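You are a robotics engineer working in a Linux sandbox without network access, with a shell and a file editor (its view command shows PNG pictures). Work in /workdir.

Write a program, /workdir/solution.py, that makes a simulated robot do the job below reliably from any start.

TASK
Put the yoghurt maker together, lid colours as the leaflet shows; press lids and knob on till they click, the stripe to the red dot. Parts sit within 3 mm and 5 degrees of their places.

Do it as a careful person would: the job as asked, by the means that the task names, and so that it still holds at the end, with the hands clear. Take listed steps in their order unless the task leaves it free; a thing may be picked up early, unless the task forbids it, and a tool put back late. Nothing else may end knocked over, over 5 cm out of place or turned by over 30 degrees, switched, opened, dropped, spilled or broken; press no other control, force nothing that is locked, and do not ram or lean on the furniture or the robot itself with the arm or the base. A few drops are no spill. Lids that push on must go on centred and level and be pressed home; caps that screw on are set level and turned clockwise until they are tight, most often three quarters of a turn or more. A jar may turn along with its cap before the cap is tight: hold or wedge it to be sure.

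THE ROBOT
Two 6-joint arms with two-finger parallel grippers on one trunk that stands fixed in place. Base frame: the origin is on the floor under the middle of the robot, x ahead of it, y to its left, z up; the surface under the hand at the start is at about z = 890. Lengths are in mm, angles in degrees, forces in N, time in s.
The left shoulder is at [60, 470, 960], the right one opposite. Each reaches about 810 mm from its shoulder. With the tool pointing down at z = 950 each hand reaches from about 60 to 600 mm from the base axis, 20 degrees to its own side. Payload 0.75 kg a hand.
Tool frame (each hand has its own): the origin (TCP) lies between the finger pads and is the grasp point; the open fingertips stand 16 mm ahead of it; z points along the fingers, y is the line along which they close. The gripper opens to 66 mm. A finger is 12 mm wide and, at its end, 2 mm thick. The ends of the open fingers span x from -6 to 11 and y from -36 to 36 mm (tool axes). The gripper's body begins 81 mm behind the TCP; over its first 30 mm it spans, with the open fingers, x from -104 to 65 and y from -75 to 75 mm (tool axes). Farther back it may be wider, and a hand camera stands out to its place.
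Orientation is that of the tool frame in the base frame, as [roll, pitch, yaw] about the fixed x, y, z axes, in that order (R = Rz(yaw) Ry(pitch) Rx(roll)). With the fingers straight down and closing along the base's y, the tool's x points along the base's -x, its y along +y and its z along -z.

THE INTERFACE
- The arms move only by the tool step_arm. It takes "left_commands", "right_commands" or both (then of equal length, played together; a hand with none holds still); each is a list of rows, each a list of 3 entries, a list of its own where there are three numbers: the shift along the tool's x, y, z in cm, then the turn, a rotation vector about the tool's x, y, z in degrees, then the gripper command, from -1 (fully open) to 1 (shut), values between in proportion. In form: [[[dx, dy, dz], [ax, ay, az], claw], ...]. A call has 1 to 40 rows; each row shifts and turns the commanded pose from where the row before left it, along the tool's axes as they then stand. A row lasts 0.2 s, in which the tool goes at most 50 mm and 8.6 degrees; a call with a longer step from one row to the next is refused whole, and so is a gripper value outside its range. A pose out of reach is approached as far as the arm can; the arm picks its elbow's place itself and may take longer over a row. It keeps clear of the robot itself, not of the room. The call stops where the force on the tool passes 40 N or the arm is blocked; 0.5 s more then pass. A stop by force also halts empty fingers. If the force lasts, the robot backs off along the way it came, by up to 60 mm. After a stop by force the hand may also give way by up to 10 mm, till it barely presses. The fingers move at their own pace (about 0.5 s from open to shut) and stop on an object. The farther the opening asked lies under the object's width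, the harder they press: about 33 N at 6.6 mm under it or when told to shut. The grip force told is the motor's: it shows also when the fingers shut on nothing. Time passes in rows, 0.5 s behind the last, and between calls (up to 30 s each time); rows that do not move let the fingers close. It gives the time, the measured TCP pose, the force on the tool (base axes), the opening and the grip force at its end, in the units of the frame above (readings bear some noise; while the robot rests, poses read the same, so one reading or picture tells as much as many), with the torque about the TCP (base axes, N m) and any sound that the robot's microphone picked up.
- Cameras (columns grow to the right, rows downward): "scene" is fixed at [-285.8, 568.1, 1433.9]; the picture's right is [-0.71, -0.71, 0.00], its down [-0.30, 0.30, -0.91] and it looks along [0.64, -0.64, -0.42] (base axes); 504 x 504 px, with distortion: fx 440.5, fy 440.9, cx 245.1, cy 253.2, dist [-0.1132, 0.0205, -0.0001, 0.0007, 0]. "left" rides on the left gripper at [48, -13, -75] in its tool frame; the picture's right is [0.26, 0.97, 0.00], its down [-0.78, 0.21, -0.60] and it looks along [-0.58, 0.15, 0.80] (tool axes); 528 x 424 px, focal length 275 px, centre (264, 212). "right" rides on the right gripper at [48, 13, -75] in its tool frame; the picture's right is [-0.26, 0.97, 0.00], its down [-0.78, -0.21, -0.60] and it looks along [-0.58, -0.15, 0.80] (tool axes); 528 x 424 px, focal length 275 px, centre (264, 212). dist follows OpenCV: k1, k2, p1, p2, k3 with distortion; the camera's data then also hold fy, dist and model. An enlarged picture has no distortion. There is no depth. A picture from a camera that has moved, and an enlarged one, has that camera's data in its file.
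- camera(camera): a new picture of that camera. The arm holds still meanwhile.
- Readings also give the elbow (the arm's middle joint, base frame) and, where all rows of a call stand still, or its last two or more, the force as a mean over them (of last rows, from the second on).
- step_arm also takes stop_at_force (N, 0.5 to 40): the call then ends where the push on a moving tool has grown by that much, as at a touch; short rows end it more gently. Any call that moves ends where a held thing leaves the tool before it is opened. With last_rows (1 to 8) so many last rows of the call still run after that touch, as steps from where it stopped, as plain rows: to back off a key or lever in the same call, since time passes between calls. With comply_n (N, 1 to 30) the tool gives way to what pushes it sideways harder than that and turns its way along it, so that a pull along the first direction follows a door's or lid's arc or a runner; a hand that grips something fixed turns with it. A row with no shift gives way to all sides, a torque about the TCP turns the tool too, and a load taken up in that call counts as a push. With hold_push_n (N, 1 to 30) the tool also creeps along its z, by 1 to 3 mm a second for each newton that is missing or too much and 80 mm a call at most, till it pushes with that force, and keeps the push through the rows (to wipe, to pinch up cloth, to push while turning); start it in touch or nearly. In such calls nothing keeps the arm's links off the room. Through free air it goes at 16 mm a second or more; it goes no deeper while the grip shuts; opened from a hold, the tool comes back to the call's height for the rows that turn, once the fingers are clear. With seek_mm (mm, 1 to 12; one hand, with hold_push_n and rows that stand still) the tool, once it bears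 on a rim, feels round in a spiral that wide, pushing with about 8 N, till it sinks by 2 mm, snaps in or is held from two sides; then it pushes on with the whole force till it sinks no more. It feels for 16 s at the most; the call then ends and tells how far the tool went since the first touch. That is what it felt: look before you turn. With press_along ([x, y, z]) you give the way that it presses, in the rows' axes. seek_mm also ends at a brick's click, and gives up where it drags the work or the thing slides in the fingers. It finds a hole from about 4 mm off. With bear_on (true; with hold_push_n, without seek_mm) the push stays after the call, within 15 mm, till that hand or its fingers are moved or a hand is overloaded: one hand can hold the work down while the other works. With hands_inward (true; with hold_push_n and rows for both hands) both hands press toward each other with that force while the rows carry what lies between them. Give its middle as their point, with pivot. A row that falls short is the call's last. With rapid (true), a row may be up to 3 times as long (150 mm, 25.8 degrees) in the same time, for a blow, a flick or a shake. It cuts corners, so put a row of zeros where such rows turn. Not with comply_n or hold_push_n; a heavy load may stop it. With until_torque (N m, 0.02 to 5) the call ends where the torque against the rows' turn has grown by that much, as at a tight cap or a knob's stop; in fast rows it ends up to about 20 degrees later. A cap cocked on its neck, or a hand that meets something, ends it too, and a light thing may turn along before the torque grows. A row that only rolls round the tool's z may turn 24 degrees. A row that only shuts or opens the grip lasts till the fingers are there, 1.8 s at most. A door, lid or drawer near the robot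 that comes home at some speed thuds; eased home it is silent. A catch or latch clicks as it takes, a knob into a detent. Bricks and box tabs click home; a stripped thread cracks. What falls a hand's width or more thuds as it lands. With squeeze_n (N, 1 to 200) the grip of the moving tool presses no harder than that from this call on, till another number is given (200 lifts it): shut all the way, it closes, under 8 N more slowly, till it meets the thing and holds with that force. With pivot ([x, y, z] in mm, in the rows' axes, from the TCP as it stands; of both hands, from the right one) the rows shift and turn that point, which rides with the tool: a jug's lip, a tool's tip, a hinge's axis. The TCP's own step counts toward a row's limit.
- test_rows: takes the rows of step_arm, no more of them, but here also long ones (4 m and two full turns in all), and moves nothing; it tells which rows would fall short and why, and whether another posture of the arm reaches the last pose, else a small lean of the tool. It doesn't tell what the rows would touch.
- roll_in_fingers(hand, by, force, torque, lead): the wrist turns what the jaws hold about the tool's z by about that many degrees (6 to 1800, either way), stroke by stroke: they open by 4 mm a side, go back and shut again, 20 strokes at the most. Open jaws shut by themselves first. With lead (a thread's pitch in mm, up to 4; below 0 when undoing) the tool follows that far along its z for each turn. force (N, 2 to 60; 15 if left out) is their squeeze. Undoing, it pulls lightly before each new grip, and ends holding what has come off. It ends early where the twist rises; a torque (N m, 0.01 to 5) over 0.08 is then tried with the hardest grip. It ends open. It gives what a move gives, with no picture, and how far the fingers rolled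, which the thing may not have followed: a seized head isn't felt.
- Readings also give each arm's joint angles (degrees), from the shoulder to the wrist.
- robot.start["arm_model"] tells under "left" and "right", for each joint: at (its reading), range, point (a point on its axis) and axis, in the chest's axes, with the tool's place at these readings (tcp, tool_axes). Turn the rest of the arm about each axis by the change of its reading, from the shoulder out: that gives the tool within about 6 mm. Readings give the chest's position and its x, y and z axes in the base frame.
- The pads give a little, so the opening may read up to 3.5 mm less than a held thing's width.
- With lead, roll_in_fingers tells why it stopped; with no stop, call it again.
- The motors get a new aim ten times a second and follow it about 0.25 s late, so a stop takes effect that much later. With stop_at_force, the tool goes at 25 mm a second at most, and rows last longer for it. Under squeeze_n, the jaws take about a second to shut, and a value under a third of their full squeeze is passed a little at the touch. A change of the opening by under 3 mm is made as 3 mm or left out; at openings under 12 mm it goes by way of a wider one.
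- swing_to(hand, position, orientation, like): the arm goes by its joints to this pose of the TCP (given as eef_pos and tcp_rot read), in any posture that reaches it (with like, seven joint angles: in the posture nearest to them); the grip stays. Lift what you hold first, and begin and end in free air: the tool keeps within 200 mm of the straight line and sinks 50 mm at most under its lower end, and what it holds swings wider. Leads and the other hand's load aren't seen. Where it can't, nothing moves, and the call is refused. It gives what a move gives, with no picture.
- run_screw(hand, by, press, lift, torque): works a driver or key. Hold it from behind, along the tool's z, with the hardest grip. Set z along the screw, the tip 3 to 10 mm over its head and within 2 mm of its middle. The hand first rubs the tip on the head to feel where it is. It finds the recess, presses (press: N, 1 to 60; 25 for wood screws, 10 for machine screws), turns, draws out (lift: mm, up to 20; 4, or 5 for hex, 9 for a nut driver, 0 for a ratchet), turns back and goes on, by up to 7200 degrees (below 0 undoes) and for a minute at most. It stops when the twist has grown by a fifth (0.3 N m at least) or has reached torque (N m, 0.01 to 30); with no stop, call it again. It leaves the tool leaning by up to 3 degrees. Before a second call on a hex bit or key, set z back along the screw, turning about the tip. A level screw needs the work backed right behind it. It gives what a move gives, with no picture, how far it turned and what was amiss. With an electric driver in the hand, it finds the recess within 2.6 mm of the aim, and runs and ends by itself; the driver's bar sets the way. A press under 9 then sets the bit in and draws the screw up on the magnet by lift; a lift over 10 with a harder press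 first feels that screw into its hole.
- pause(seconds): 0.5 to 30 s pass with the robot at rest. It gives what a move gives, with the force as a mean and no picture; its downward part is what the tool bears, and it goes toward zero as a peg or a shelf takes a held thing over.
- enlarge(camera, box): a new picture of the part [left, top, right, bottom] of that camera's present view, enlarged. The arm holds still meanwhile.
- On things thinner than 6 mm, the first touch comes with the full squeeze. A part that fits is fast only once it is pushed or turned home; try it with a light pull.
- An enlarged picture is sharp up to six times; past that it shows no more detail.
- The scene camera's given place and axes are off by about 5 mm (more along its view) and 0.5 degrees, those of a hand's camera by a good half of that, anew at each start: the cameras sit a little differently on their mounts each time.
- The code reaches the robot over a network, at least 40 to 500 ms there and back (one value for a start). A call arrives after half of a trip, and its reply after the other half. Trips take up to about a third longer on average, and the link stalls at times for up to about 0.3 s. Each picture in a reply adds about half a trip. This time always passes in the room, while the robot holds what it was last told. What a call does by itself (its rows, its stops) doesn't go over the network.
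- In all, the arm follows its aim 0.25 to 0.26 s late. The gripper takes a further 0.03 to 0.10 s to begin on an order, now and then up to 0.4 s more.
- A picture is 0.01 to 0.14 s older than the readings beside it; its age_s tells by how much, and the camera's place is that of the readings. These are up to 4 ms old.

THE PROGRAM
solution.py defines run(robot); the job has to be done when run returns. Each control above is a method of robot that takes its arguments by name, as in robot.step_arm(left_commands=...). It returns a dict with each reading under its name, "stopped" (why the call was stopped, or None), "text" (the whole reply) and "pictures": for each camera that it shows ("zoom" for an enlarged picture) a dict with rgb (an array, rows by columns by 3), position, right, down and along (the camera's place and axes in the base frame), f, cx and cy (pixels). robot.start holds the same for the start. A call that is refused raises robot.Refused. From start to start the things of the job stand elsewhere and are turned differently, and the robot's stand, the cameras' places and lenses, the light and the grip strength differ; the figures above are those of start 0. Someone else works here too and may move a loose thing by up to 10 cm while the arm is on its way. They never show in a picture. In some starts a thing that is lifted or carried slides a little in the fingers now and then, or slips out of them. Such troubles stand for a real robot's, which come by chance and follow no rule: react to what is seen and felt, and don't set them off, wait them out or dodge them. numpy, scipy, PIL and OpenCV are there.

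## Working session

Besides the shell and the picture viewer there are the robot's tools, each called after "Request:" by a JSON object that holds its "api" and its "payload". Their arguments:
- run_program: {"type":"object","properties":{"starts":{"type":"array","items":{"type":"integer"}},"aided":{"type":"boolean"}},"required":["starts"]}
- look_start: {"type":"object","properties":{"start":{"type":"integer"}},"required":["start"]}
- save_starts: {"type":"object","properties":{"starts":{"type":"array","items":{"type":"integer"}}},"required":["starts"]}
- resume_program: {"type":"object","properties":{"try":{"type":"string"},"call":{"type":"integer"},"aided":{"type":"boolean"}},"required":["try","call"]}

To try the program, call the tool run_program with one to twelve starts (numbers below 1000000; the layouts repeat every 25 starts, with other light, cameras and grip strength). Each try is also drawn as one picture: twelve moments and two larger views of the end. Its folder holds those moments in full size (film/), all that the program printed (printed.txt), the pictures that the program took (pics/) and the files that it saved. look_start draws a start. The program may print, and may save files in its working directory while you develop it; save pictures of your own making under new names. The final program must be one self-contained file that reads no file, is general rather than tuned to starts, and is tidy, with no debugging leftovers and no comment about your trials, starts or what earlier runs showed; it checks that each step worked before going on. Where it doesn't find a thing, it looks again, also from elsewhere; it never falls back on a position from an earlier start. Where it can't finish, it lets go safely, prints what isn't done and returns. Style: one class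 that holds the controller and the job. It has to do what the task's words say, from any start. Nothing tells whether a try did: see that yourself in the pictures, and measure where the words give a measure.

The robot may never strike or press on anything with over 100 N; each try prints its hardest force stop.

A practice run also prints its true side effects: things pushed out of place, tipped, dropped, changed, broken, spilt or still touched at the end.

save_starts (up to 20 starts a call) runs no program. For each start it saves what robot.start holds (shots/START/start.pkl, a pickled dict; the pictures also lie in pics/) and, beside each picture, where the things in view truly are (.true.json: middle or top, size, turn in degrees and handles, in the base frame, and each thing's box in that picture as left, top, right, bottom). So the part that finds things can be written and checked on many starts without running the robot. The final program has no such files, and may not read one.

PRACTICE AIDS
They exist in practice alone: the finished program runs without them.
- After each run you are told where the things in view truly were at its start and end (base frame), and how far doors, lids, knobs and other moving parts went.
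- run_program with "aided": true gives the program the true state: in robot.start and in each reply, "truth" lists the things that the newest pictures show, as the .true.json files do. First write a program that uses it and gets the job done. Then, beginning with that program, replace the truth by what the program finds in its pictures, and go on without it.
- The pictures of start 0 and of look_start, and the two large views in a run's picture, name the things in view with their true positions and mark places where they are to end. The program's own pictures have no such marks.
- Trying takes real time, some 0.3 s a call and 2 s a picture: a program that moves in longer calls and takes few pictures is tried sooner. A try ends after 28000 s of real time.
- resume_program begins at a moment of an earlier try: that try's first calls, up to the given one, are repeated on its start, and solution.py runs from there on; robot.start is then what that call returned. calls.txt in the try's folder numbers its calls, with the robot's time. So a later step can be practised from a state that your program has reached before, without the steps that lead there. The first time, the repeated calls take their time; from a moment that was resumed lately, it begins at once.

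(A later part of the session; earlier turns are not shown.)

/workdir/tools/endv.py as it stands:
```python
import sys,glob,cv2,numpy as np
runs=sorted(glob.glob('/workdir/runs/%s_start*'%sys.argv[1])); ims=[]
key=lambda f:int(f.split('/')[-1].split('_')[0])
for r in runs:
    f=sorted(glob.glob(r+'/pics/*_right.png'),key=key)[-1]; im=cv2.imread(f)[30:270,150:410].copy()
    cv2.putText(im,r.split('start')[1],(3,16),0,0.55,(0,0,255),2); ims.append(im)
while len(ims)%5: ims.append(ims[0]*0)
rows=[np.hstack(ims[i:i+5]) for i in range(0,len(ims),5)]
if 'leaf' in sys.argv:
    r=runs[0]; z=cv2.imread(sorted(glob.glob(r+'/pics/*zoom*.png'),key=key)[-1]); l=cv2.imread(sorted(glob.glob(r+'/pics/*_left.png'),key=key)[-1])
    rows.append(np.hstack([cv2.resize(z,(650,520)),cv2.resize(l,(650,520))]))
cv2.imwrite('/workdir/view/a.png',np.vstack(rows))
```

View /workdir/view/a.png

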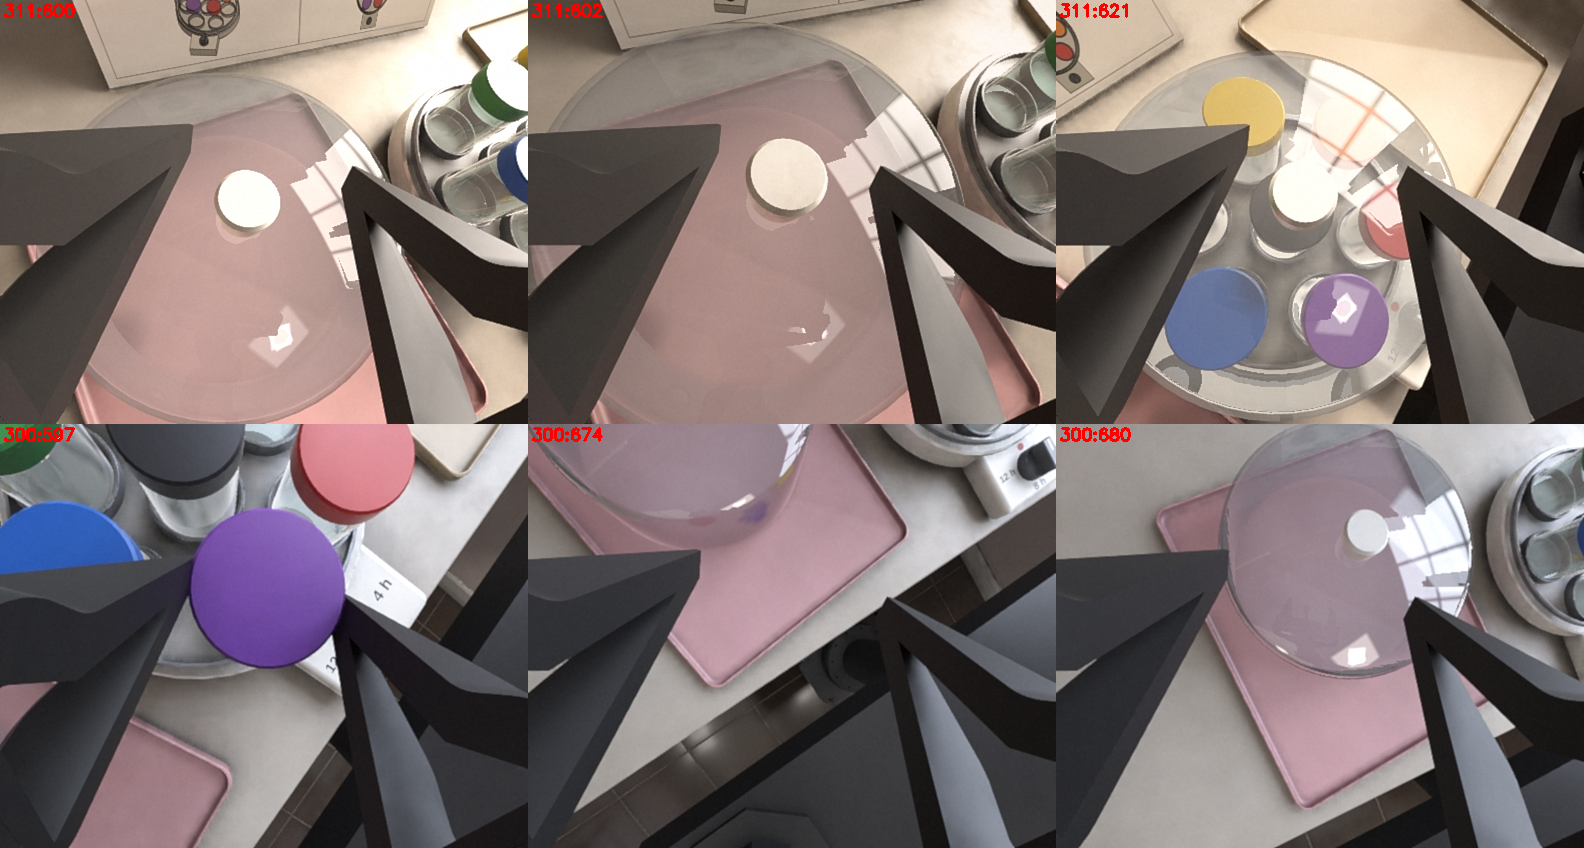

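View /workdir/runs/038_start311/film.png

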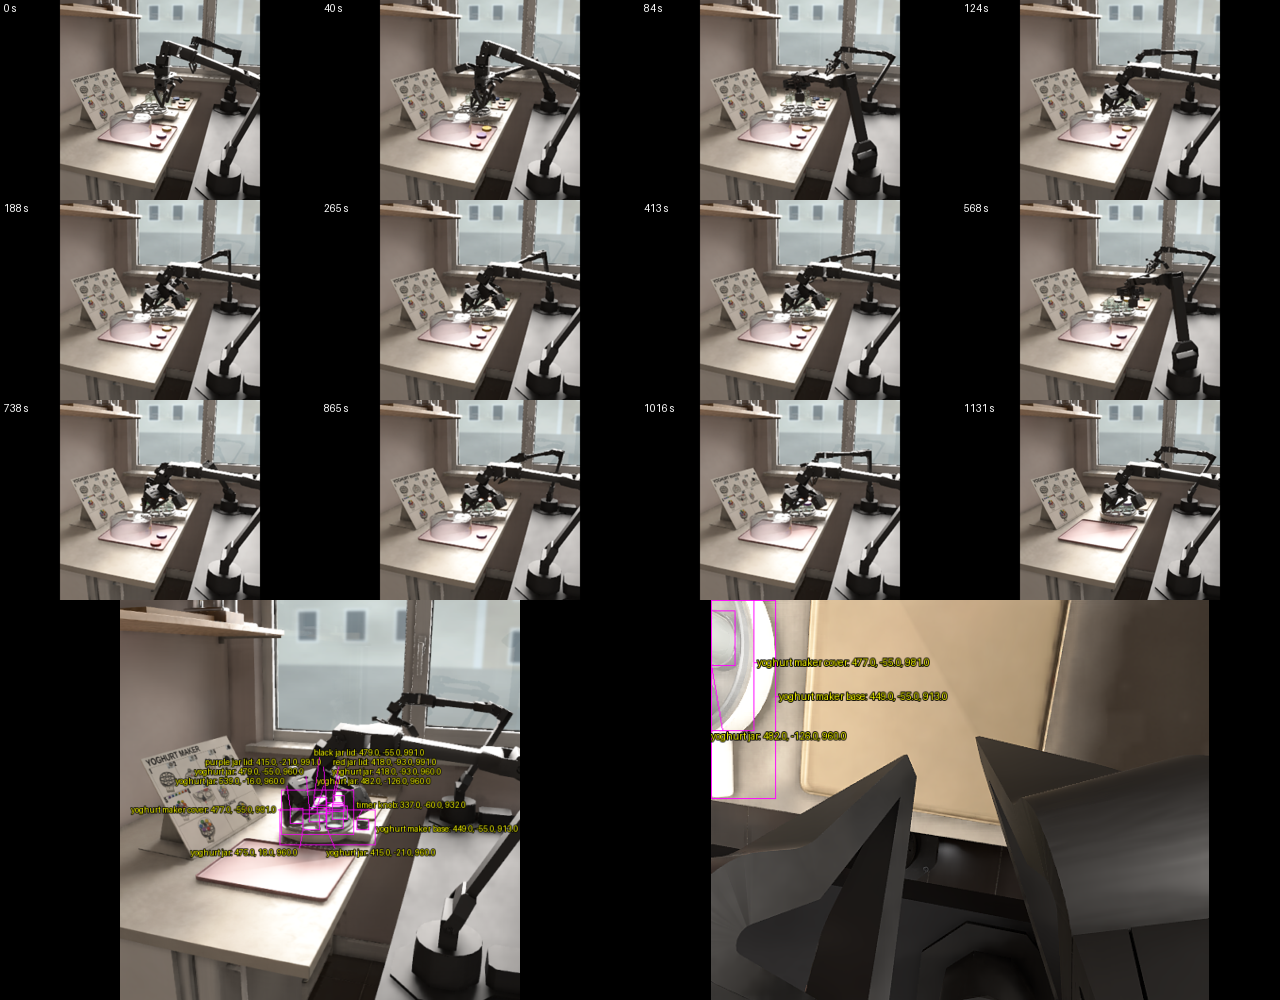

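Request:
{"api": "run_program", "payload": {"starts": [309,310,312,315,316,317,318,319,320,321,322,323]}}

```text
start 309: the program ran to its end; ended at 967 s after 519 calls; force stops 0; side effects: none; picture: runs/039_start309/film.png
truly, at the start (base frame, mm): yoghurt maker base middle [515.0, -13.0, 913.0], turned -90.0 degrees; yoghurt jar middle [625.0, -215.0, 928.0], turned -90.0 degrees; yoghurt jar middle [615.0, -288.0, 928.0], turned 20.0 degrees; yoghurt jar middle [782.0, -406.0, 924.0], turned -131.0 degrees; yoghurt jar middle [533.0, -205.0, 928.0], turned 176.0 degrees; yoghurt jar middle [545.0, -300.0, 928.0], turned -90.0 degrees; yoghurt jar middle [545.0, -385.0, 928.0], turned -90.0 degrees; yoghurt jar middle [465.0, -215.0, 928.0], turned -90.0 degrees; yoghurt maker cover middle [544.0, 275.0, 948.0], turned -88.0 degrees; red jar lid middle [371.0, 359.0, 900.0], turned -88.0 degrees; orange jar lid middle [385.0, -215.0, 900.0], turned -90.0 degrees; yellow jar lid middle [377.0, 179.0, 900.0], turned -88.0 degrees; green jar lid middle [385.0, -385.0, 900.0], turned -90.0 degrees; blue jar lid middle [465.0, -385.0, 900.0], turned -90.0 degrees; purple jar lid middle [374.0, 269.0, 900.0], turned -88.0 degrees; black jar lid middle [370.0, -286.0, 900.0], turned -167.0 degrees
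truly, at the end (base frame, mm): yoghurt maker base middle [435.0, -38.0, 913.0], turned -86.0 degrees; yoghurt jar middle [470.0, -108.0, 960.0], turned -72.0 degrees; yoghurt jar middle [400.0, -4.0, 960.0], turned 56.0 degrees; yoghurt jar middle [406.0, -76.0, 960.0], turned -88.0 degrees; yoghurt jar middle [530.0, -67.0, 960.0], turned -173.0 degrees; yoghurt jar middle [460.0, 37.0, 960.0], turned -57.0 degrees; yoghurt jar middle [525.0, 5.0, 960.0], turned -57.0 degrees; yoghurt jar middle [466.0, -36.0, 960.0], turned -77.0 degrees; yoghurt maker cover middle [465.0, -36.0, 981.0], turned -118.0 degrees; red jar lid middle [406.0, -76.0, 991.0], turned -113.0 degrees; orange jar lid middle [470.0, -108.0, 991.0], turned -82.0 degrees; yellow jar lid middle [530.0, -67.0, 991.0], turned -122.0 degrees; green jar lid middle [525.0, 5.0, 991.0], turned -76.0 degrees; blue jar lid middle [460.0, 37.0, 991.0], turned -72.0 degrees; purple jar lid middle [400.0, -4.0, 991.0], turned -109.0 degrees; black jar lid middle [466.0, -36.0, 991.0], turned -154.0 degrees
The yoghurt maker is put together.

start 310: the program ran to its end; ended at 1184 s after 616 calls; force stops 0; side effects: none; picture: runs/039_start310/film.png
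truly, at the start (base frame, mm): yoghurt maker base middle [571.0, -70.0, 913.0], turned -93.0 degrees; yoghurt jar middle [675.0, -265.0, 928.0], turned -90.0 degrees; yoghurt jar middle [665.0, -339.0, 928.0], turned -106.0 degrees; yoghurt jar middle [677.0, -455.0, 928.0], turned -113.0 degrees; yoghurt jar middle [595.0, -265.0, 928.0], turned -90.0 degrees; yoghurt jar middle [595.0, -350.0, 928.0], turned -90.0 degrees; yoghurt jar middle [595.0, -435.0, 928.0], turned -90.0 degrees; yoghurt jar middle [515.0, -265.0, 928.0], turned -90.0 degrees; yoghurt maker cover middle [597.0, 213.0, 948.0], turned -91.0 degrees; red jar lid middle [428.0, 305.0, 900.0], turned -91.0 degrees; orange jar lid middle [435.0, -265.0, 900.0], turned -90.0 degrees; yellow jar lid middle [426.0, 125.0, 900.0], turned -91.0 degrees; green jar lid middle [435.0, -435.0, 900.0], turned -90.0 degrees; blue jar lid middle [515.0, -435.0, 900.0], turned -90.0 degrees; purple jar lid middle [436.0, 199.0, 900.0], turned 30.0 degrees; black jar lid middle [435.0, -350.0, 900.0], turned -90.0 degrees
truly, at the end (base frame, mm): yoghurt maker base middle [453.0, -59.0, 913.0], turned -87.0 degrees; yoghurt jar middle [422.0, -95.0, 960.0], turned -62.0 degrees; yoghurt jar middle [486.0, -128.0, 960.0], turned -79.0 degrees; yoghurt jar middle [420.0, -23.0, 960.0], turned -63.0 degrees; yoghurt jar middle [547.0, -90.0, 960.0], turned -73.0 degrees; yoghurt jar middle [479.0, 15.0, 960.0], turned -54.0 degrees; yoghurt jar middle [543.0, -18.0, 960.0], turned -52.0 degrees; yoghurt jar middle [483.0, -57.0, 960.0], turned -69.0 degrees; yoghurt maker cover middle [484.0, -56.0, 981.0], turned -116.0 degrees; red jar lid middle [422.0, -95.0, 991.0], turned -112.0 degrees; orange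 jar lid middle [486.0, -128.0, 991.0], turned -85.0 degrees; yellow jar lid middle [547.0, -90.0, 991.0], turned -148.0 degrees; green jar lid middle [543.0, -18.0, 991.0], turned -80.0 degrees; blue jar lid middle [479.0, 15.0, 991.0], turned -75.0 degrees; purple jar lid middle [420.0, -23.0, 991.0], turned 8.0 degrees; black jar lid middle [483.0, -57.0, 991.0], turned -79.0 degrees
The yoghurt maker is put together.

start 312: the program ran to its end; ended at 1249 s after 589 calls; force stops 0; side effects: none; picture: runs/039_start312/film.png
truly, at the start (base frame, mm): yoghurt maker base middle [469.0, -14.0, 913.0], turned -96.0 degrees; yoghurt jar middle [625.0, -215.0, 928.0], turned -90.0 degrees; yoghurt jar middle [642.0, -291.0, 928.0], turned 98.0 degrees; yoghurt jar middle [775.0, -388.0, 924.0], turned -16.0 degrees; yoghurt jar middle [545.0, -215.0, 928.0], turned -90.0 degrees; yoghurt jar middle [545.0, -300.0, 928.0], turned -90.0 degrees; yoghurt jar middle [545.0, -385.0, 928.0], turned -90.0 degrees; yoghurt jar middle [463.0, -203.0, 928.0], turned 126.0 degrees; yoghurt maker cover middle [537.0, 289.0, 948.0], turned -88.0 degrees; red jar lid middle [363.0, 372.0, 900.0], turned -88.0 degrees; orange jar lid middle [385.0, -215.0, 900.0], turned -90.0 degrees; yellow jar lid middle [370.0, 192.0, 900.0], turned -88.0 degrees; green jar lid middle [376.0, -410.0, 900.0], turned 90.0 degrees; blue jar lid middle [465.0, -385.0, 900.0], turned -90.0 degrees; purple jar lid middle [370.0, 292.0, 900.0], turned 98.0 degrees; black jar lid middle [385.0, -300.0, 900.0], turned -90.0 degrees
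truly, at the end (base frame, mm): yoghurt maker base middle [430.0, -37.0, 913.0], turned -94.0 degrees; yoghurt jar middle [454.0, -110.0, 960.0], turned -72.0 degrees; yoghurt jar middle [400.0, 1.0, 960.0], turned 134.0 degrees; yoghurt jar middle [395.0, -70.0, 960.0], turned 28.0 degrees; yoghurt jar middle [519.0, -80.0, 960.0], turned -78.0 degrees; yoghurt jar middle [465.0, 33.0, 960.0], turned -57.0 degrees; yoghurt jar middle [525.0, -8.0, 960.0], turned -56.0 degrees; yoghurt jar middle [460.0, -39.0, 960.0], turned 141.0 degrees; yoghurt maker cover middle [461.0, -41.0, 981.0], turned -120.0 degrees; red jar lid middle [395.0, -70.0, 991.0], turned -112.0 degrees; orange jar lid middle [454.0, -110.0, 991.0], turned -82.0 degrees; yellow jar lid middle [519.0, -80.0, 991.0], turned -122.0 degrees; green jar lid middle [525.0, -8.0, 991.0], turned 101.0 degrees; blue jar lid middle [465.0, 33.0, 991.0], turned -73.0 degrees; purple jar lid middle [400.0, 1.0, 991.0], turned 75.0 degrees; black jar lid middle [460.0, -39.0, 991.0], turned -76.0 degrees
The yoghurt maker is put together.

start 315: the program ran to its end; ended at 1016 s after 526 calls; force stops 0; side effects: none; picture: runs/039_start315/film.png
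truly, at the start (base frame, mm): yoghurt maker base middle [522.0, -22.0, 913.0], turned -87.0 degrees; yoghurt jar middle [625.0, -215.0, 928.0], turned -90.0 degrees; yoghurt jar middle [625.0, -300.0, 928.0], turned -90.0 degrees; yoghurt jar middle [735.0, -391.0, 924.0], turned 18.0 degrees; yoghurt jar middle [545.0, -215.0, 928.0], turned -90.0 degrees; yoghurt jar middle [545.0, -300.0, 928.0], turned -90.0 degrees; yoghurt jar middle [545.0, -385.0, 928.0], turned -90.0 degrees; yoghurt jar middle [465.0, -215.0, 928.0], turned -90.0 degrees; yoghurt maker cover middle [537.0, 285.0, 948.0], turned -89.0 degrees; red jar lid middle [369.0, 364.0, 900.0], turned -126.0 degrees; orange jar lid middle [385.0, -215.0, 900.0], turned -90.0 degrees; yellow jar lid middle [369.0, 191.0, 900.0], turned -89.0 degrees; green jar lid middle [385.0, -385.0, 900.0], turned -90.0 degrees; blue jar lid middle [465.0, -385.0, 900.0], turned -90.0 degrees; purple jar lid middle [367.0, 281.0, 900.0], turned -89.0 degrees; black jar lid middle [385.0, -300.0, 900.0], turned -90.0 degrees
truly, at the end (base frame, mm): yoghurt maker base middle [434.0, -43.0, 913.0], turned -86.0 degrees; yoghurt jar middle [469.0, -113.0, 960.0], turned -70.0 degrees; yoghurt jar middle [398.0, -9.0, 960.0], turned -54.0 degrees; yoghurt jar middle [404.0, -81.0, 960.0], turned 60.0 degrees; yoghurt jar middle [529.0, -72.0, 960.0], turned -78.0 degrees; yoghurt jar middle [459.0, 32.0, 960.0], turned -57.0 degrees; yoghurt jar middle [523.0, 0.0, 960.0], turned -58.0 degrees; yoghurt jar middle [464.0, -42.0, 960.0], turned -76.0 degrees; yoghurt maker cover middle [464.0, -42.0, 981.0], turned -120.0 degrees; red jar lid middle [404.0, -81.0, 991.0], turned -152.0 degrees; orange jar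 lid middle [469.0, -113.0, 991.0], turned -82.0 degrees; yellow jar lid middle [529.0, -72.0, 991.0], turned -113.0 degrees; green jar lid middle [523.0, 0.0, 991.0], turned -81.0 degrees; blue jar lid middle [459.0, 32.0, 991.0], turned -73.0 degrees; purple jar lid middle [398.0, -9.0, 991.0], turned -110.0 degrees; black jar lid middle [464.0, -42.0, 991.0], turned -79.0 degrees
The yoghurt maker is put together.

start 316: the program ran to its end; ended at 1078 s after 553 calls; force stops 0; side effects: none; picture: runs/039_start316/film.png
truly, at the start (base frame, mm): yoghurt maker base middle [562.0, -61.0, 913.0], turned -89.0 degrees; yoghurt jar middle [675.0, -265.0, 928.0], turned -90.0 degrees; yoghurt jar middle [675.0, -350.0, 928.0], turned -90.0 degrees; yoghurt jar middle [774.0, -470.0, 924.0], turned -156.0 degrees; yoghurt jar middle [611.0, -266.0, 928.0], turned -90.0 degrees; yoghurt jar middle [595.0, -350.0, 928.0], turned -90.0 degrees; yoghurt jar middle [595.0, -435.0, 928.0], turned -90.0 degrees; yoghurt jar middle [532.0, -265.0, 928.0], turned 159.0 degrees; yoghurt maker cover middle [588.0, 218.0, 948.0], turned -90.0 degrees; red jar lid middle [412.0, 295.0, 900.0], turned 163.0 degrees; orange jar lid middle [435.0, -265.0, 900.0], turned -90.0 degrees; yellow jar lid middle [419.0, 127.0, 900.0], turned -90.0 degrees; green jar lid middle [435.0, -435.0, 900.0], turned -90.0 degrees; blue jar lid middle [515.0, -435.0, 900.0], turned -90.0 degrees; purple jar lid middle [418.0, 217.0, 900.0], turned -90.0 degrees; black jar lid middle [435.0, -350.0, 900.0], turned -90.0 degrees
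truly, at the end (base frame, mm): yoghurt maker base middle [448.0, -56.0, 913.0], turned -88.0 degrees; yoghurt jar middle [480.0, -126.0, 960.0], turned -69.0 degrees; yoghurt jar middle [414.0, -21.0, 960.0], turned -50.0 degrees; yoghurt jar middle [417.0, -93.0, 960.0], turned -110.0 degrees; yoghurt jar middle [542.0, -88.0, 960.0], turned -72.0 degrees; yoghurt jar middle [475.0, 18.0, 960.0], turned -54.0 degrees; yoghurt jar middle [538.0, -16.0, 960.0], turned -50.0 degrees; yoghurt jar middle [478.0, -55.0, 960.0], turned 179.0 degrees; yoghurt maker cover middle [478.0, -56.0, 981.0], turned -116.0 degrees; red jar lid middle [417.0, -93.0, 991.0], turned 139.0 degrees; orange jar lid middle [480.0, -126.0, 991.0], turned -84.0 degrees; yellow jar lid middle [542.0, -88.0, 991.0], turned -126.0 degrees; green jar lid middle [538.0, -16.0, 991.0], turned -80.0 degrees; blue jar lid middle [475.0, 18.0, 991.0], turned -73.0 degrees; purple jar lid middle [414.0, -21.0, 991.0], turned -111.0 degrees; black jar lid middle [478.0, -55.0, 991.0], turned -78.0 degrees
The yoghurt maker is put together.

start 317: the program ran to its end; ended at 1128 s after 592 calls; force stops 0; side effects: none; picture: runs/039_start317/film.png
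truly, at the start (base frame, mm): yoghurt maker base middle [530.0, -112.0, 913.0], turned -95.0 degrees; yoghurt jar middle [625.0, -315.0, 928.0], turned -90.0 degrees; yoghurt jar middle [625.0, -400.0, 928.0], turned -90.0 degrees; yoghurt jar middle [622.0, -504.0, 928.0], turned -144.0 degrees; yoghurt jar middle [553.0, -294.0, 928.0], turned -180.0 degrees; yoghurt jar middle [545.0, -400.0, 928.0], turned -90.0 degrees; yoghurt jar middle [545.0, -485.0, 928.0], turned -90.0 degrees; yoghurt jar middle [461.0, -334.0, 928.0], turned -32.0 degrees; yoghurt maker cover middle [555.0, 180.0, 948.0], turned -90.0 degrees; red jar lid middle [385.0, 270.0, 900.0], turned -90.0 degrees; orange jar lid middle [385.0, -315.0, 900.0], turned -90.0 degrees; yellow jar lid middle [385.0, 90.0, 900.0], turned -90.0 degrees; green jar lid middle [367.0, -460.0, 900.0], turned -6.0 degrees; blue jar lid middle [465.0, -485.0, 900.0], turned -90.0 degrees; purple jar lid middle [385.0, 180.0, 900.0], turned -90.0 degrees; black jar lid middle [381.0, -381.0, 900.0], turned -92.0 degrees
truly, at the end (base frame, mm): yoghurt maker base middle [453.0, -94.0, 913.0], turned -91.0 degrees; yoghurt jar middle [420.0, -129.0, 960.0], turned -62.0 degrees; yoghurt jar middle [481.0, -166.0, 960.0], turned -61.0 degrees; yoghurt jar middle [420.0, -57.0, 960.0], turned -92.0 degrees; yoghurt jar middle [545.0, -131.0, 960.0], turned -165.0 degrees; yoghurt jar middle [484.0, -21.0, 960.0], turned -51.0 degrees; yoghurt jar middle [546.0, -59.0, 960.0], turned -48.0 degrees; yoghurt jar middle [483.0, -95.0, 960.0], turned -10.0 degrees; yoghurt maker cover middle [482.0, -94.0, 981.0], turned -112.0 degrees; red jar lid middle [420.0, -129.0, 991.0], turned -119.0 degrees; orange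 jar lid middle [481.0, -166.0, 991.0], turned -87.0 degrees; yellow jar lid middle [545.0, -131.0, 991.0], turned -128.0 degrees; green jar lid middle [546.0, -59.0, 991.0], turned 2.0 degrees; blue jar lid middle [484.0, -21.0, 991.0], turned -76.0 degrees; purple jar lid middle [420.0, -57.0, 991.0], turned -114.0 degrees; black jar lid middle [483.0, -95.0, 991.0], turned -82.0 degrees
drawing the base near: the part is not where it was seen
The yoghurt maker is put together.

start 318: the program ran to its end; ended at 1140 s after 627 calls; force stops 0; side effects: none; picture: runs/039_start318/film.png
truly, at the start (base frame, mm): yoghurt maker base middle [507.0, -3.0, 913.0], turned -90.0 degrees; yoghurt jar middle [625.0, -215.0, 928.0], turned -90.0 degrees; yoghurt jar middle [625.0, -300.0, 928.0], turned -90.0 degrees; yoghurt jar middle [801.0, -386.0, 924.0], turned 106.0 degrees; yoghurt jar middle [551.0, -197.0, 928.0], turned 158.0 degrees; yoghurt jar middle [545.0, -300.0, 928.0], turned -90.0 degrees; yoghurt jar middle [538.0, -411.0, 928.0], turned 101.0 degrees; yoghurt jar middle [465.0, -215.0, 928.0], turned -90.0 degrees; yoghurt maker cover middle [553.0, 272.0, 948.0], turned -91.0 degrees; red jar lid middle [384.0, 364.0, 900.0], turned -91.0 degrees; orange jar lid middle [373.0, -233.0, 900.0], turned 89.0 degrees; yellow jar lid middle [382.0, 184.0, 900.0], turned -91.0 degrees; green jar lid middle [385.0, -385.0, 900.0], turned -90.0 degrees; blue jar lid middle [465.0, -385.0, 900.0], turned -90.0 degrees; purple jar lid middle [383.0, 274.0, 900.0], turned -91.0 degrees; black jar lid middle [385.0, -300.0, 900.0], turned -90.0 degrees
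truly, at the end (base frame, mm): yoghurt maker base middle [425.0, -26.0, 913.0], turned -86.0 degrees; yoghurt jar middle [460.0, -96.0, 960.0], turned -71.0 degrees; yoghurt jar middle [390.0, 8.0, 960.0], turned -52.0 degrees; yoghurt jar middle [396.0, -64.0, 960.0], turned 151.0 degrees; yoghurt jar middle [520.0, -55.0, 960.0], turned 171.0 degrees; yoghurt jar middle [450.0, 48.0, 960.0], turned -54.0 degrees; yoghurt jar middle [455.0, -24.0, 960.0], turned 142.0 degrees; yoghurt jar middle [515.0, 17.0, 960.0], turned -74.0 degrees; yoghurt maker cover middle [455.0, -25.0, 981.0], turned -120.0 degrees; red jar lid middle [396.0, -64.0, 991.0], turned -116.0 degrees; orange jar lid middle [460.0, -96.0, 991.0], turned 100.0 degrees; yellow jar lid middle [520.0, -55.0, 991.0], turned -127.0 degrees; green jar lid middle [515.0, 17.0, 991.0], turned -75.0 degrees; blue jar lid middle [450.0, 48.0, 991.0], turned -71.0 degrees; purple jar lid middle [390.0, 8.0, 991.0], turned -112.0 degrees; black jar lid middle [455.0, -24.0, 991.0], turned -73.0 degrees
jar 0: the part had moved
The yoghurt maker is put together.

start 319: the program ran to its end; ended at 1049 s after 555 calls; force stops 0; side effects: none; picture: runs/039_start319/film.png
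truly, at the start (base frame, mm): yoghurt maker base middle [492.0, -22.0, 913.0], turned -90.0 degrees; yoghurt jar middle [645.0, -226.0, 928.0], turned 35.0 degrees; yoghurt jar middle [644.0, -305.0, 928.0], turned -84.0 degrees; yoghurt jar middle [797.0, -404.0, 924.0], turned -120.0 degrees; yoghurt jar middle [545.0, -215.0, 928.0], turned -90.0 degrees; yoghurt jar middle [526.0, -300.0, 928.0], turned -170.0 degrees; yoghurt jar middle [545.0, -385.0, 928.0], turned -90.0 degrees; yoghurt jar middle [465.0, -215.0, 928.0], turned -90.0 degrees; yoghurt maker cover middle [549.0, 283.0, 948.0], turned -85.0 degrees; red jar lid middle [375.0, 369.0, 900.0], turned 41.0 degrees; orange jar lid middle [385.0, -215.0, 900.0], turned -90.0 degrees; yellow jar lid middle [386.0, 180.0, 900.0], turned -85.0 degrees; green jar lid middle [385.0, -385.0, 900.0], turned -90.0 degrees; blue jar lid middle [465.0, -385.0, 900.0], turned -90.0 degrees; purple jar lid middle [372.0, 287.0, 900.0], turned -170.0 degrees; black jar lid middle [370.0, -291.0, 900.0], turned 104.0 degrees
truly, at the end (base frame, mm): yoghurt maker base middle [441.0, -47.0, 913.0], turned -87.0 degrees; yoghurt jar middle [474.0, -117.0, 960.0], turned 52.0 degrees; yoghurt jar middle [406.0, -13.0, 960.0], turned -46.0 degrees; yoghurt jar middle [410.0, -85.0, 960.0], turned -75.0 degrees; yoghurt jar middle [535.0, -77.0, 960.0], turned -77.0 degrees; yoghurt jar middle [467.0, 27.0, 960.0], turned -137.0 degrees; yoghurt jar middle [531.0, -5.0, 960.0], turned -54.0 degrees; yoghurt jar middle [471.0, -45.0, 960.0], turned -78.0 degrees; yoghurt maker cover middle [472.0, -45.0, 981.0], turned -116.0 degrees; red jar lid middle [410.0, -85.0, 991.0], turned 14.0 degrees; orange jar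 lid middle [474.0, -117.0, 991.0], turned -81.0 degrees; yellow jar lid middle [535.0, -77.0, 991.0], turned -121.0 degrees; green jar lid middle [531.0, -5.0, 991.0], turned -78.0 degrees; blue jar lid middle [467.0, 27.0, 991.0], turned -71.0 degrees; purple jar lid middle [406.0, -13.0, 991.0], turned 169.0 degrees; black jar lid middle [471.0, -45.0, 991.0], turned 119.0 degrees
The yoghurt maker is put together.

start 320: the program ran to its end; ended at 932 s after 519 calls; force stops 0; side effects: none; picture: runs/039_start320/film.png
truly, at the start (base frame, mm): yoghurt maker base middle [471.0, 1.0, 913.0], turned -91.0 degrees; yoghurt jar middle [625.0, -215.0, 928.0], turned -90.0 degrees; yoghurt jar middle [627.0, -327.0, 928.0], turned 133.0 degrees; yoghurt jar middle [727.0, -444.0, 924.0], turned -4.0 degrees; yoghurt jar middle [545.0, -215.0, 928.0], turned -90.0 degrees; yoghurt jar middle [545.0, -300.0, 928.0], turned -90.0 degrees; yoghurt jar middle [545.0, -385.0, 928.0], turned -90.0 degrees; yoghurt jar middle [465.0, -215.0, 928.0], turned -90.0 degrees; yoghurt maker cover middle [555.0, 280.0, 948.0], turned -90.0 degrees; red jar lid middle [385.0, 370.0, 900.0], turned -90.0 degrees; orange jar lid middle [385.0, -215.0, 900.0], turned -90.0 degrees; yellow jar lid middle [385.0, 190.0, 900.0], turned -90.0 degrees; green jar lid middle [401.0, -391.0, 900.0], turned 0.0 degrees; blue jar lid middle [465.0, -385.0, 900.0], turned -90.0 degrees; purple jar lid middle [385.0, 280.0, 900.0], turned -90.0 degrees; black jar lid middle [385.0, -300.0, 900.0], turned -90.0 degrees
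truly, at the end (base frame, mm): yoghurt maker base middle [414.0, -23.0, 913.0], turned -86.0 degrees; yoghurt jar middle [449.0, -93.0, 960.0], turned -70.0 degrees; yoghurt jar middle [379.0, 11.0, 960.0], turned 176.0 degrees; yoghurt jar middle [384.0, -61.0, 960.0], turned 46.0 degrees; yoghurt jar middle [508.0, -52.0, 960.0], turned -74.0 degrees; yoghurt jar middle [439.0, 51.0, 960.0], turned -55.0 degrees; yoghurt jar middle [503.0, 20.0, 960.0], turned -52.0 degrees; yoghurt maker cover middle [445.0, -22.0, 981.0], turned -121.0 degrees; red jar lid middle [384.0, -61.0, 991.0], turned -115.0 degrees; orange jar lid middle [449.0, -93.0, 991.0], turned -79.0 degrees; yellow jar lid middle [508.0, -52.0, 991.0], turned -128.0 degrees; green jar lid middle [503.0, 20.0, 991.0], turned 15.0 degrees; blue jar lid middle [439.0, 51.0, 991.0], turned -69.0 degrees; purple jar lid middle [379.0, 11.0, 991.0], turned -114.0 degrees; black jar lid middle [443.0, -20.0, 991.0], turned -72.0 degrees; timer knob middle [302.0, -31.0, 932.0], turned -86.0 degrees
The yoghurt maker is put together.

start 321: the program ran to its end; ended at 941 s after 508 calls; force stops 0; side effects: none; picture: runs/039_start321/film.png
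truly, at the start (base frame, mm): yoghurt maker base middle [514.0, -5.0, 913.0], turned -85.0 degrees; yoghurt jar middle [625.0, -215.0, 928.0], turned -90.0 degrees; yoghurt jar middle [625.0, -300.0, 928.0], turned -90.0 degrees; yoghurt jar middle [645.0, -401.0, 928.0], turned -42.0 degrees; yoghurt jar middle [560.0, -198.0, 928.0], turned 92.0 degrees; yoghurt jar middle [545.0, -300.0, 928.0], turned -90.0 degrees; yoghurt jar middle [547.0, -401.0, 928.0], turned 36.0 degrees; yoghurt jar middle [483.0, -194.0, 928.0], turned -43.0 degrees; yoghurt maker cover middle [544.0, 270.0, 948.0], turned 177.0 degrees; red jar lid middle [385.0, 370.0, 900.0], turned -90.0 degrees; orange jar lid middle [385.0, -215.0, 900.0], turned -90.0 degrees; yellow jar lid middle [385.0, 190.0, 900.0], turned -90.0 degrees; green jar lid middle [385.0, -385.0, 900.0], turned -90.0 degrees; blue jar lid middle [465.0, -385.0, 900.0], turned -90.0 degrees; purple jar lid middle [385.0, 280.0, 900.0], turned -90.0 degrees; black jar lid middle [385.0, -300.0, 900.0], turned -90.0 degrees
truly, at the end (base frame, mm): yoghurt maker base middle [417.0, -27.0, 913.0], turned -84.0 degrees; yoghurt jar middle [388.0, -67.0, 960.0], turned -63.0 degrees; yoghurt jar middle [455.0, -96.0, 960.0], turned -63.0 degrees; yoghurt jar middle [380.0, 5.0, 960.0], turned 8.0 degrees; yoghurt jar middle [512.0, -53.0, 960.0], turned 107.0 degrees; yoghurt jar middle [439.0, 48.0, 960.0], turned -54.0 degrees; yoghurt jar middle [447.0, -24.0, 960.0], turned 77.0 degrees; yoghurt jar middle [504.0, 19.0, 960.0], turned -29.0 degrees; yoghurt maker cover middle [447.0, -25.0, 981.0], turned 148.0 degrees; red jar lid middle [388.0, -67.0, 991.0], turned -115.0 degrees; orange jar lid middle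 [455.0, -96.0, 991.0], turned -79.0 degrees; yellow jar lid middle [512.0, -53.0, 991.0], turned -104.0 degrees; green jar lid middle [504.0, 19.0, 991.0], turned -75.0 degrees; blue jar lid middle [439.0, 48.0, 991.0], turned -71.0 degrees; purple jar lid middle [380.0, 5.0, 991.0], turned -112.0 degrees; black jar lid middle [447.0, -24.0, 991.0], turned -73.0 degrees
The yoghurt maker is put together.

start 322: the program ran to its end; ended at 1190 s after 550 calls; force stops 0; side effects: none; picture: runs/039_start322/film.png
truly, at the start (base frame, mm): yoghurt maker base middle [509.0, -70.0, 913.0], turned -90.0 degrees; yoghurt jar middle [625.0, -265.0, 928.0], turned -90.0 degrees; yoghurt jar middle [625.0, -350.0, 928.0], turned -90.0 degrees; yoghurt jar middle [731.0, -436.0, 924.0], turned 60.0 degrees; yoghurt jar middle [545.0, -265.0, 928.0], turned -90.0 degrees; yoghurt jar middle [559.0, -333.0, 928.0], turned -81.0 degrees; yoghurt jar middle [536.0, -446.0, 928.0], turned -11.0 degrees; yoghurt jar middle [465.0, -265.0, 928.0], turned -90.0 degrees; yoghurt maker cover middle [538.0, 225.0, 948.0], turned -91.0 degrees; red jar lid middle [378.0, 329.0, 900.0], turned 56.0 degrees; orange jar lid middle [385.0, -265.0, 900.0], turned -90.0 degrees; yellow jar lid middle [367.0, 137.0, 900.0], turned -91.0 degrees; green jar lid middle [369.0, -418.0, 900.0], turned -96.0 degrees; blue jar lid middle [443.0, -461.0, 900.0], turned -80.0 degrees; purple jar lid middle [353.0, 248.0, 900.0], turned -106.0 degrees; black jar lid middle [385.0, -350.0, 900.0], turned -90.0 degrees
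truly, at the end (base frame, mm): yoghurt maker base middle [451.0, -62.0, 913.0], turned -87.0 degrees; yoghurt jar middle [485.0, -133.0, 960.0], turned -71.0 degrees; yoghurt jar middle [417.0, -28.0, 960.0], turned -52.0 degrees; yoghurt jar middle [420.0, -99.0, 960.0], turned 102.0 degrees; yoghurt jar middle [545.0, -93.0, 960.0], turned -73.0 degrees; yoghurt jar middle [542.0, -22.0, 960.0], turned 29.0 degrees; yoghurt jar middle [481.0, -61.0, 960.0], turned -74.0 degrees; yoghurt maker cover middle [482.0, -60.0, 981.0], turned -117.0 degrees; red jar lid middle [420.0, -99.0, 991.0], turned 31.0 degrees; orange jar lid middle [485.0, -133.0, 991.0], turned -84.0 degrees; yellow jar lid middle [545.0, -93.0, 991.0], turned -124.0 degrees; blue jar lid middle [478.0, 11.0, 991.0], turned -65.0 degrees; purple jar lid middle [417.0, -28.0, 991.0], turned -127.0 degrees; black jar lid middle [481.0, -61.0, 991.0], turned -89.0 degrees; timer knob middle [339.0, -67.0, 932.0], turned -88.0 degrees; beige draining tray middle [507.0, -352.0, 895.0], turned -89.0 degrees
The yoghurt maker is put together.

start 323: the program ran to its end; ended at 1180 s after 593 calls; force stops 1, the hardest at 40 N; side effects: none; picture: runs/039_start323/film.png
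truly, at the start (base frame, mm): yoghurt maker base middle [508.0, -11.0, 913.0], turned -94.0 degrees; yoghurt jar middle [625.0, -215.0, 928.0], turned -90.0 degrees; yoghurt jar middle [625.0, -300.0, 928.0], turned -90.0 degrees; yoghurt jar middle [645.0, -405.0, 928.0], turned 72.0 degrees; yoghurt jar middle [545.0, -215.0, 928.0], turned -90.0 degrees; yoghurt jar middle [545.0, -300.0, 928.0], turned -90.0 degrees; yoghurt jar middle [545.0, -385.0, 928.0], turned -90.0 degrees; yoghurt jar middle [465.0, -215.0, 928.0], turned -90.0 degrees; yoghurt maker cover middle [540.0, 276.0, 948.0], turned -88.0 degrees; red jar lid middle [378.0, 369.0, 900.0], turned 31.0 degrees; orange jar lid middle [385.0, -215.0, 900.0], turned -90.0 degrees; yellow jar lid middle [373.0, 180.0, 900.0], turned -88.0 degrees; green jar lid middle [385.0, -385.0, 900.0], turned -90.0 degrees; blue jar lid middle [465.0, -385.0, 900.0], turned -90.0 degrees; purple jar lid middle [370.0, 270.0, 900.0], turned -88.0 degrees; black jar lid middle [385.0, -300.0, 900.0], turned -90.0 degrees
truly, at the end (base frame, mm): yoghurt maker base middle [427.0, -33.0, 913.0], turned -89.0 degrees; yoghurt jar middle [395.0, -69.0, 960.0], turned -64.0 degrees; yoghurt jar middle [459.0, -104.0, 960.0], turned -65.0 degrees; yoghurt jar middle [394.0, 3.0, 960.0], turned 121.0 degrees; yoghurt jar middle [521.0, -66.0, 960.0], turned -71.0 degrees; yoghurt jar middle [455.0, 40.0, 960.0], turned -57.0 degrees; yoghurt jar middle [518.0, 5.0, 960.0], turned -56.0 degrees; yoghurt jar middle [457.0, -33.0, 960.0], turned -75.0 degrees; yoghurt maker cover middle [458.0, -34.0, 981.0], turned -119.0 degrees; red jar lid middle [395.0, -69.0, 991.0], turned 8.0 degrees; orange jar lid middle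 [459.0, -104.0, 991.0], turned -81.0 degrees; yellow jar lid middle [521.0, -66.0, 991.0], turned -123.0 degrees; green jar lid middle [518.0, 5.0, 991.0], turned -79.0 degrees; blue jar lid middle [455.0, 40.0, 991.0], turned -56.0 degrees; purple jar lid middle [394.0, 3.0, 991.0], turned -110.0 degrees; black jar lid middle [457.0, -33.0, 991.0], turned -61.0 degrees
the cover: the left arm stopped: stopped in row 6 (left hand): the held thing left the tool; the commanded pose is now the measured one
The yoghurt maker is put together.
```

```bash
cd /workdir && python3 tools/endv.py 039 && python3 - <<'E'
import glob,cv2,numpy as np
key=lambda f:int(f.split('/')[-1].split('_')[0])
top=cv2.imread('view/a.png'); ims=[]
for r,k in (('322',-5),('322',-1),('320',-1)):
    f=sorted(glob.glob('runs/039_start%s/pics/*_left.png'%r),key=key)[k]; im=cv2.imread(f); cv2.putText(im,'%s:%d'%(r,key(f)),(3,16),0,0.55,(0,0,255),2); ims.append(im)
row=np.hstack(ims); row=cv2.resize(row,(top.shape[1],int(row.shape[0]*top.shape[1]/row.shape[1])))
cv2.imwrite('view/a.png',np.vstack([top,row]))
E
ls runs/039_start323; cat runs/039_start323/printed.txt; awk '{print $4}' runs/039_start323/calls.txt | sort | uniq -c; grep -v -E "^[0-9]+ [0-9.]+ s (step_arm|camera|enlarge)$" runs/039_start323/calls.txt; wc -l runs/039_start323/calls.txt; cmp solution.py dev/final_038.py && echo same
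```

```text
calls.txt
film
film.png
pics
printed.txt
solution.py
the cover: the left arm stopped: stopped in row 6 (left hand): the held thing left the tool; the commanded pose is now the measured one
The yoghurt maker is put together.
    128 camera
      2 enlarge
    459 step_arm
      4 swing_to
1 0.9 s swing_to
32 64.5 s swing_to
391 761.9 s swing_to
561 1116.8 s swing_to
593 runs/039_start323/calls.txt
same
```

View /workdir/view/a.png

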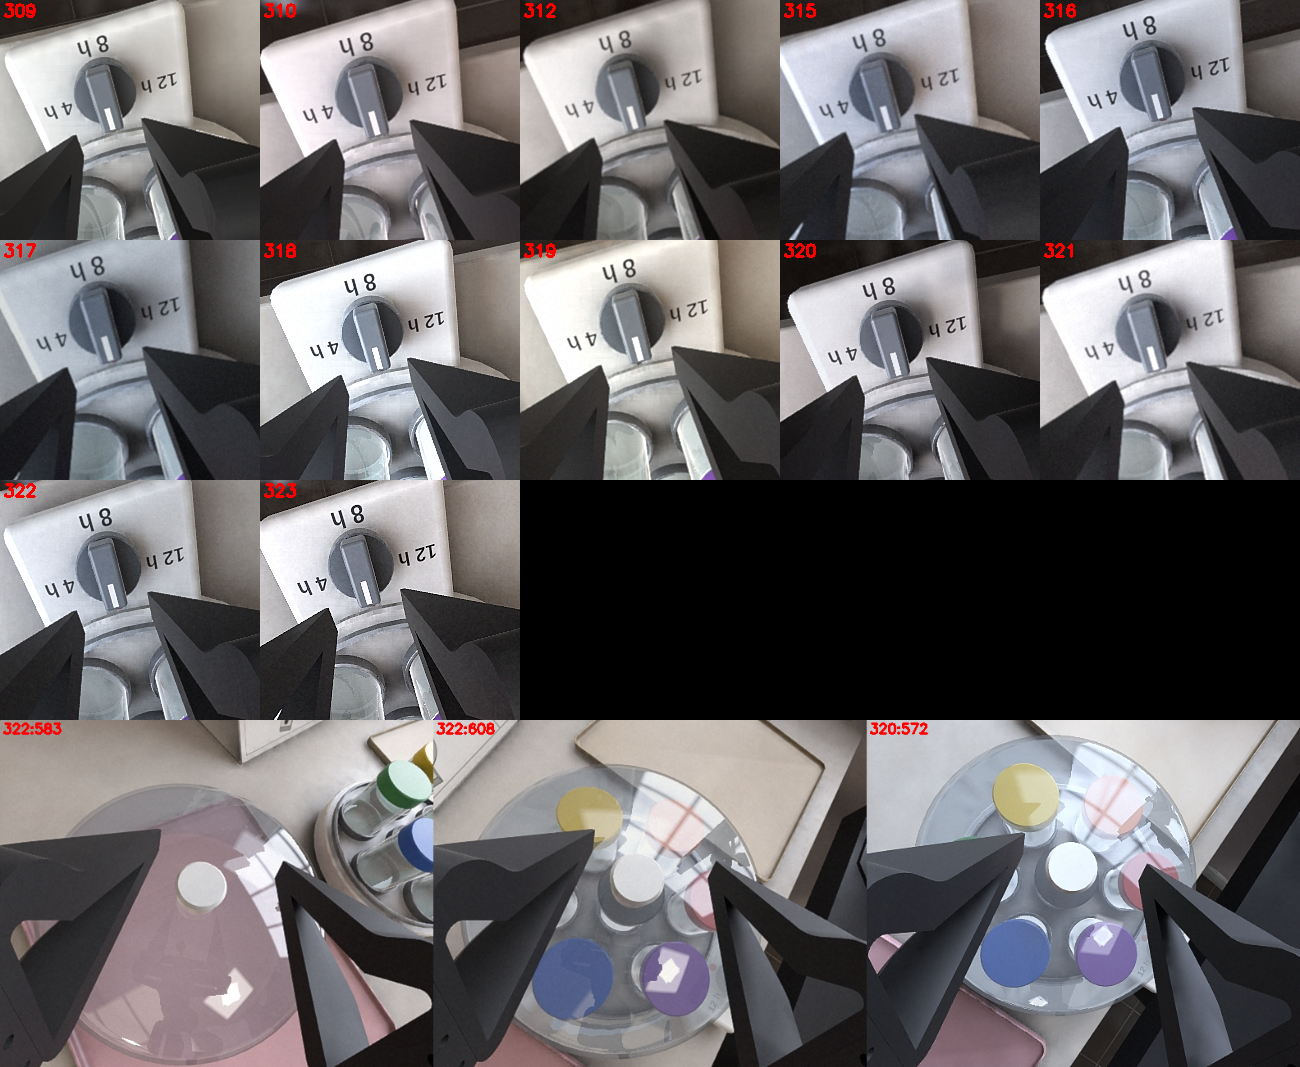

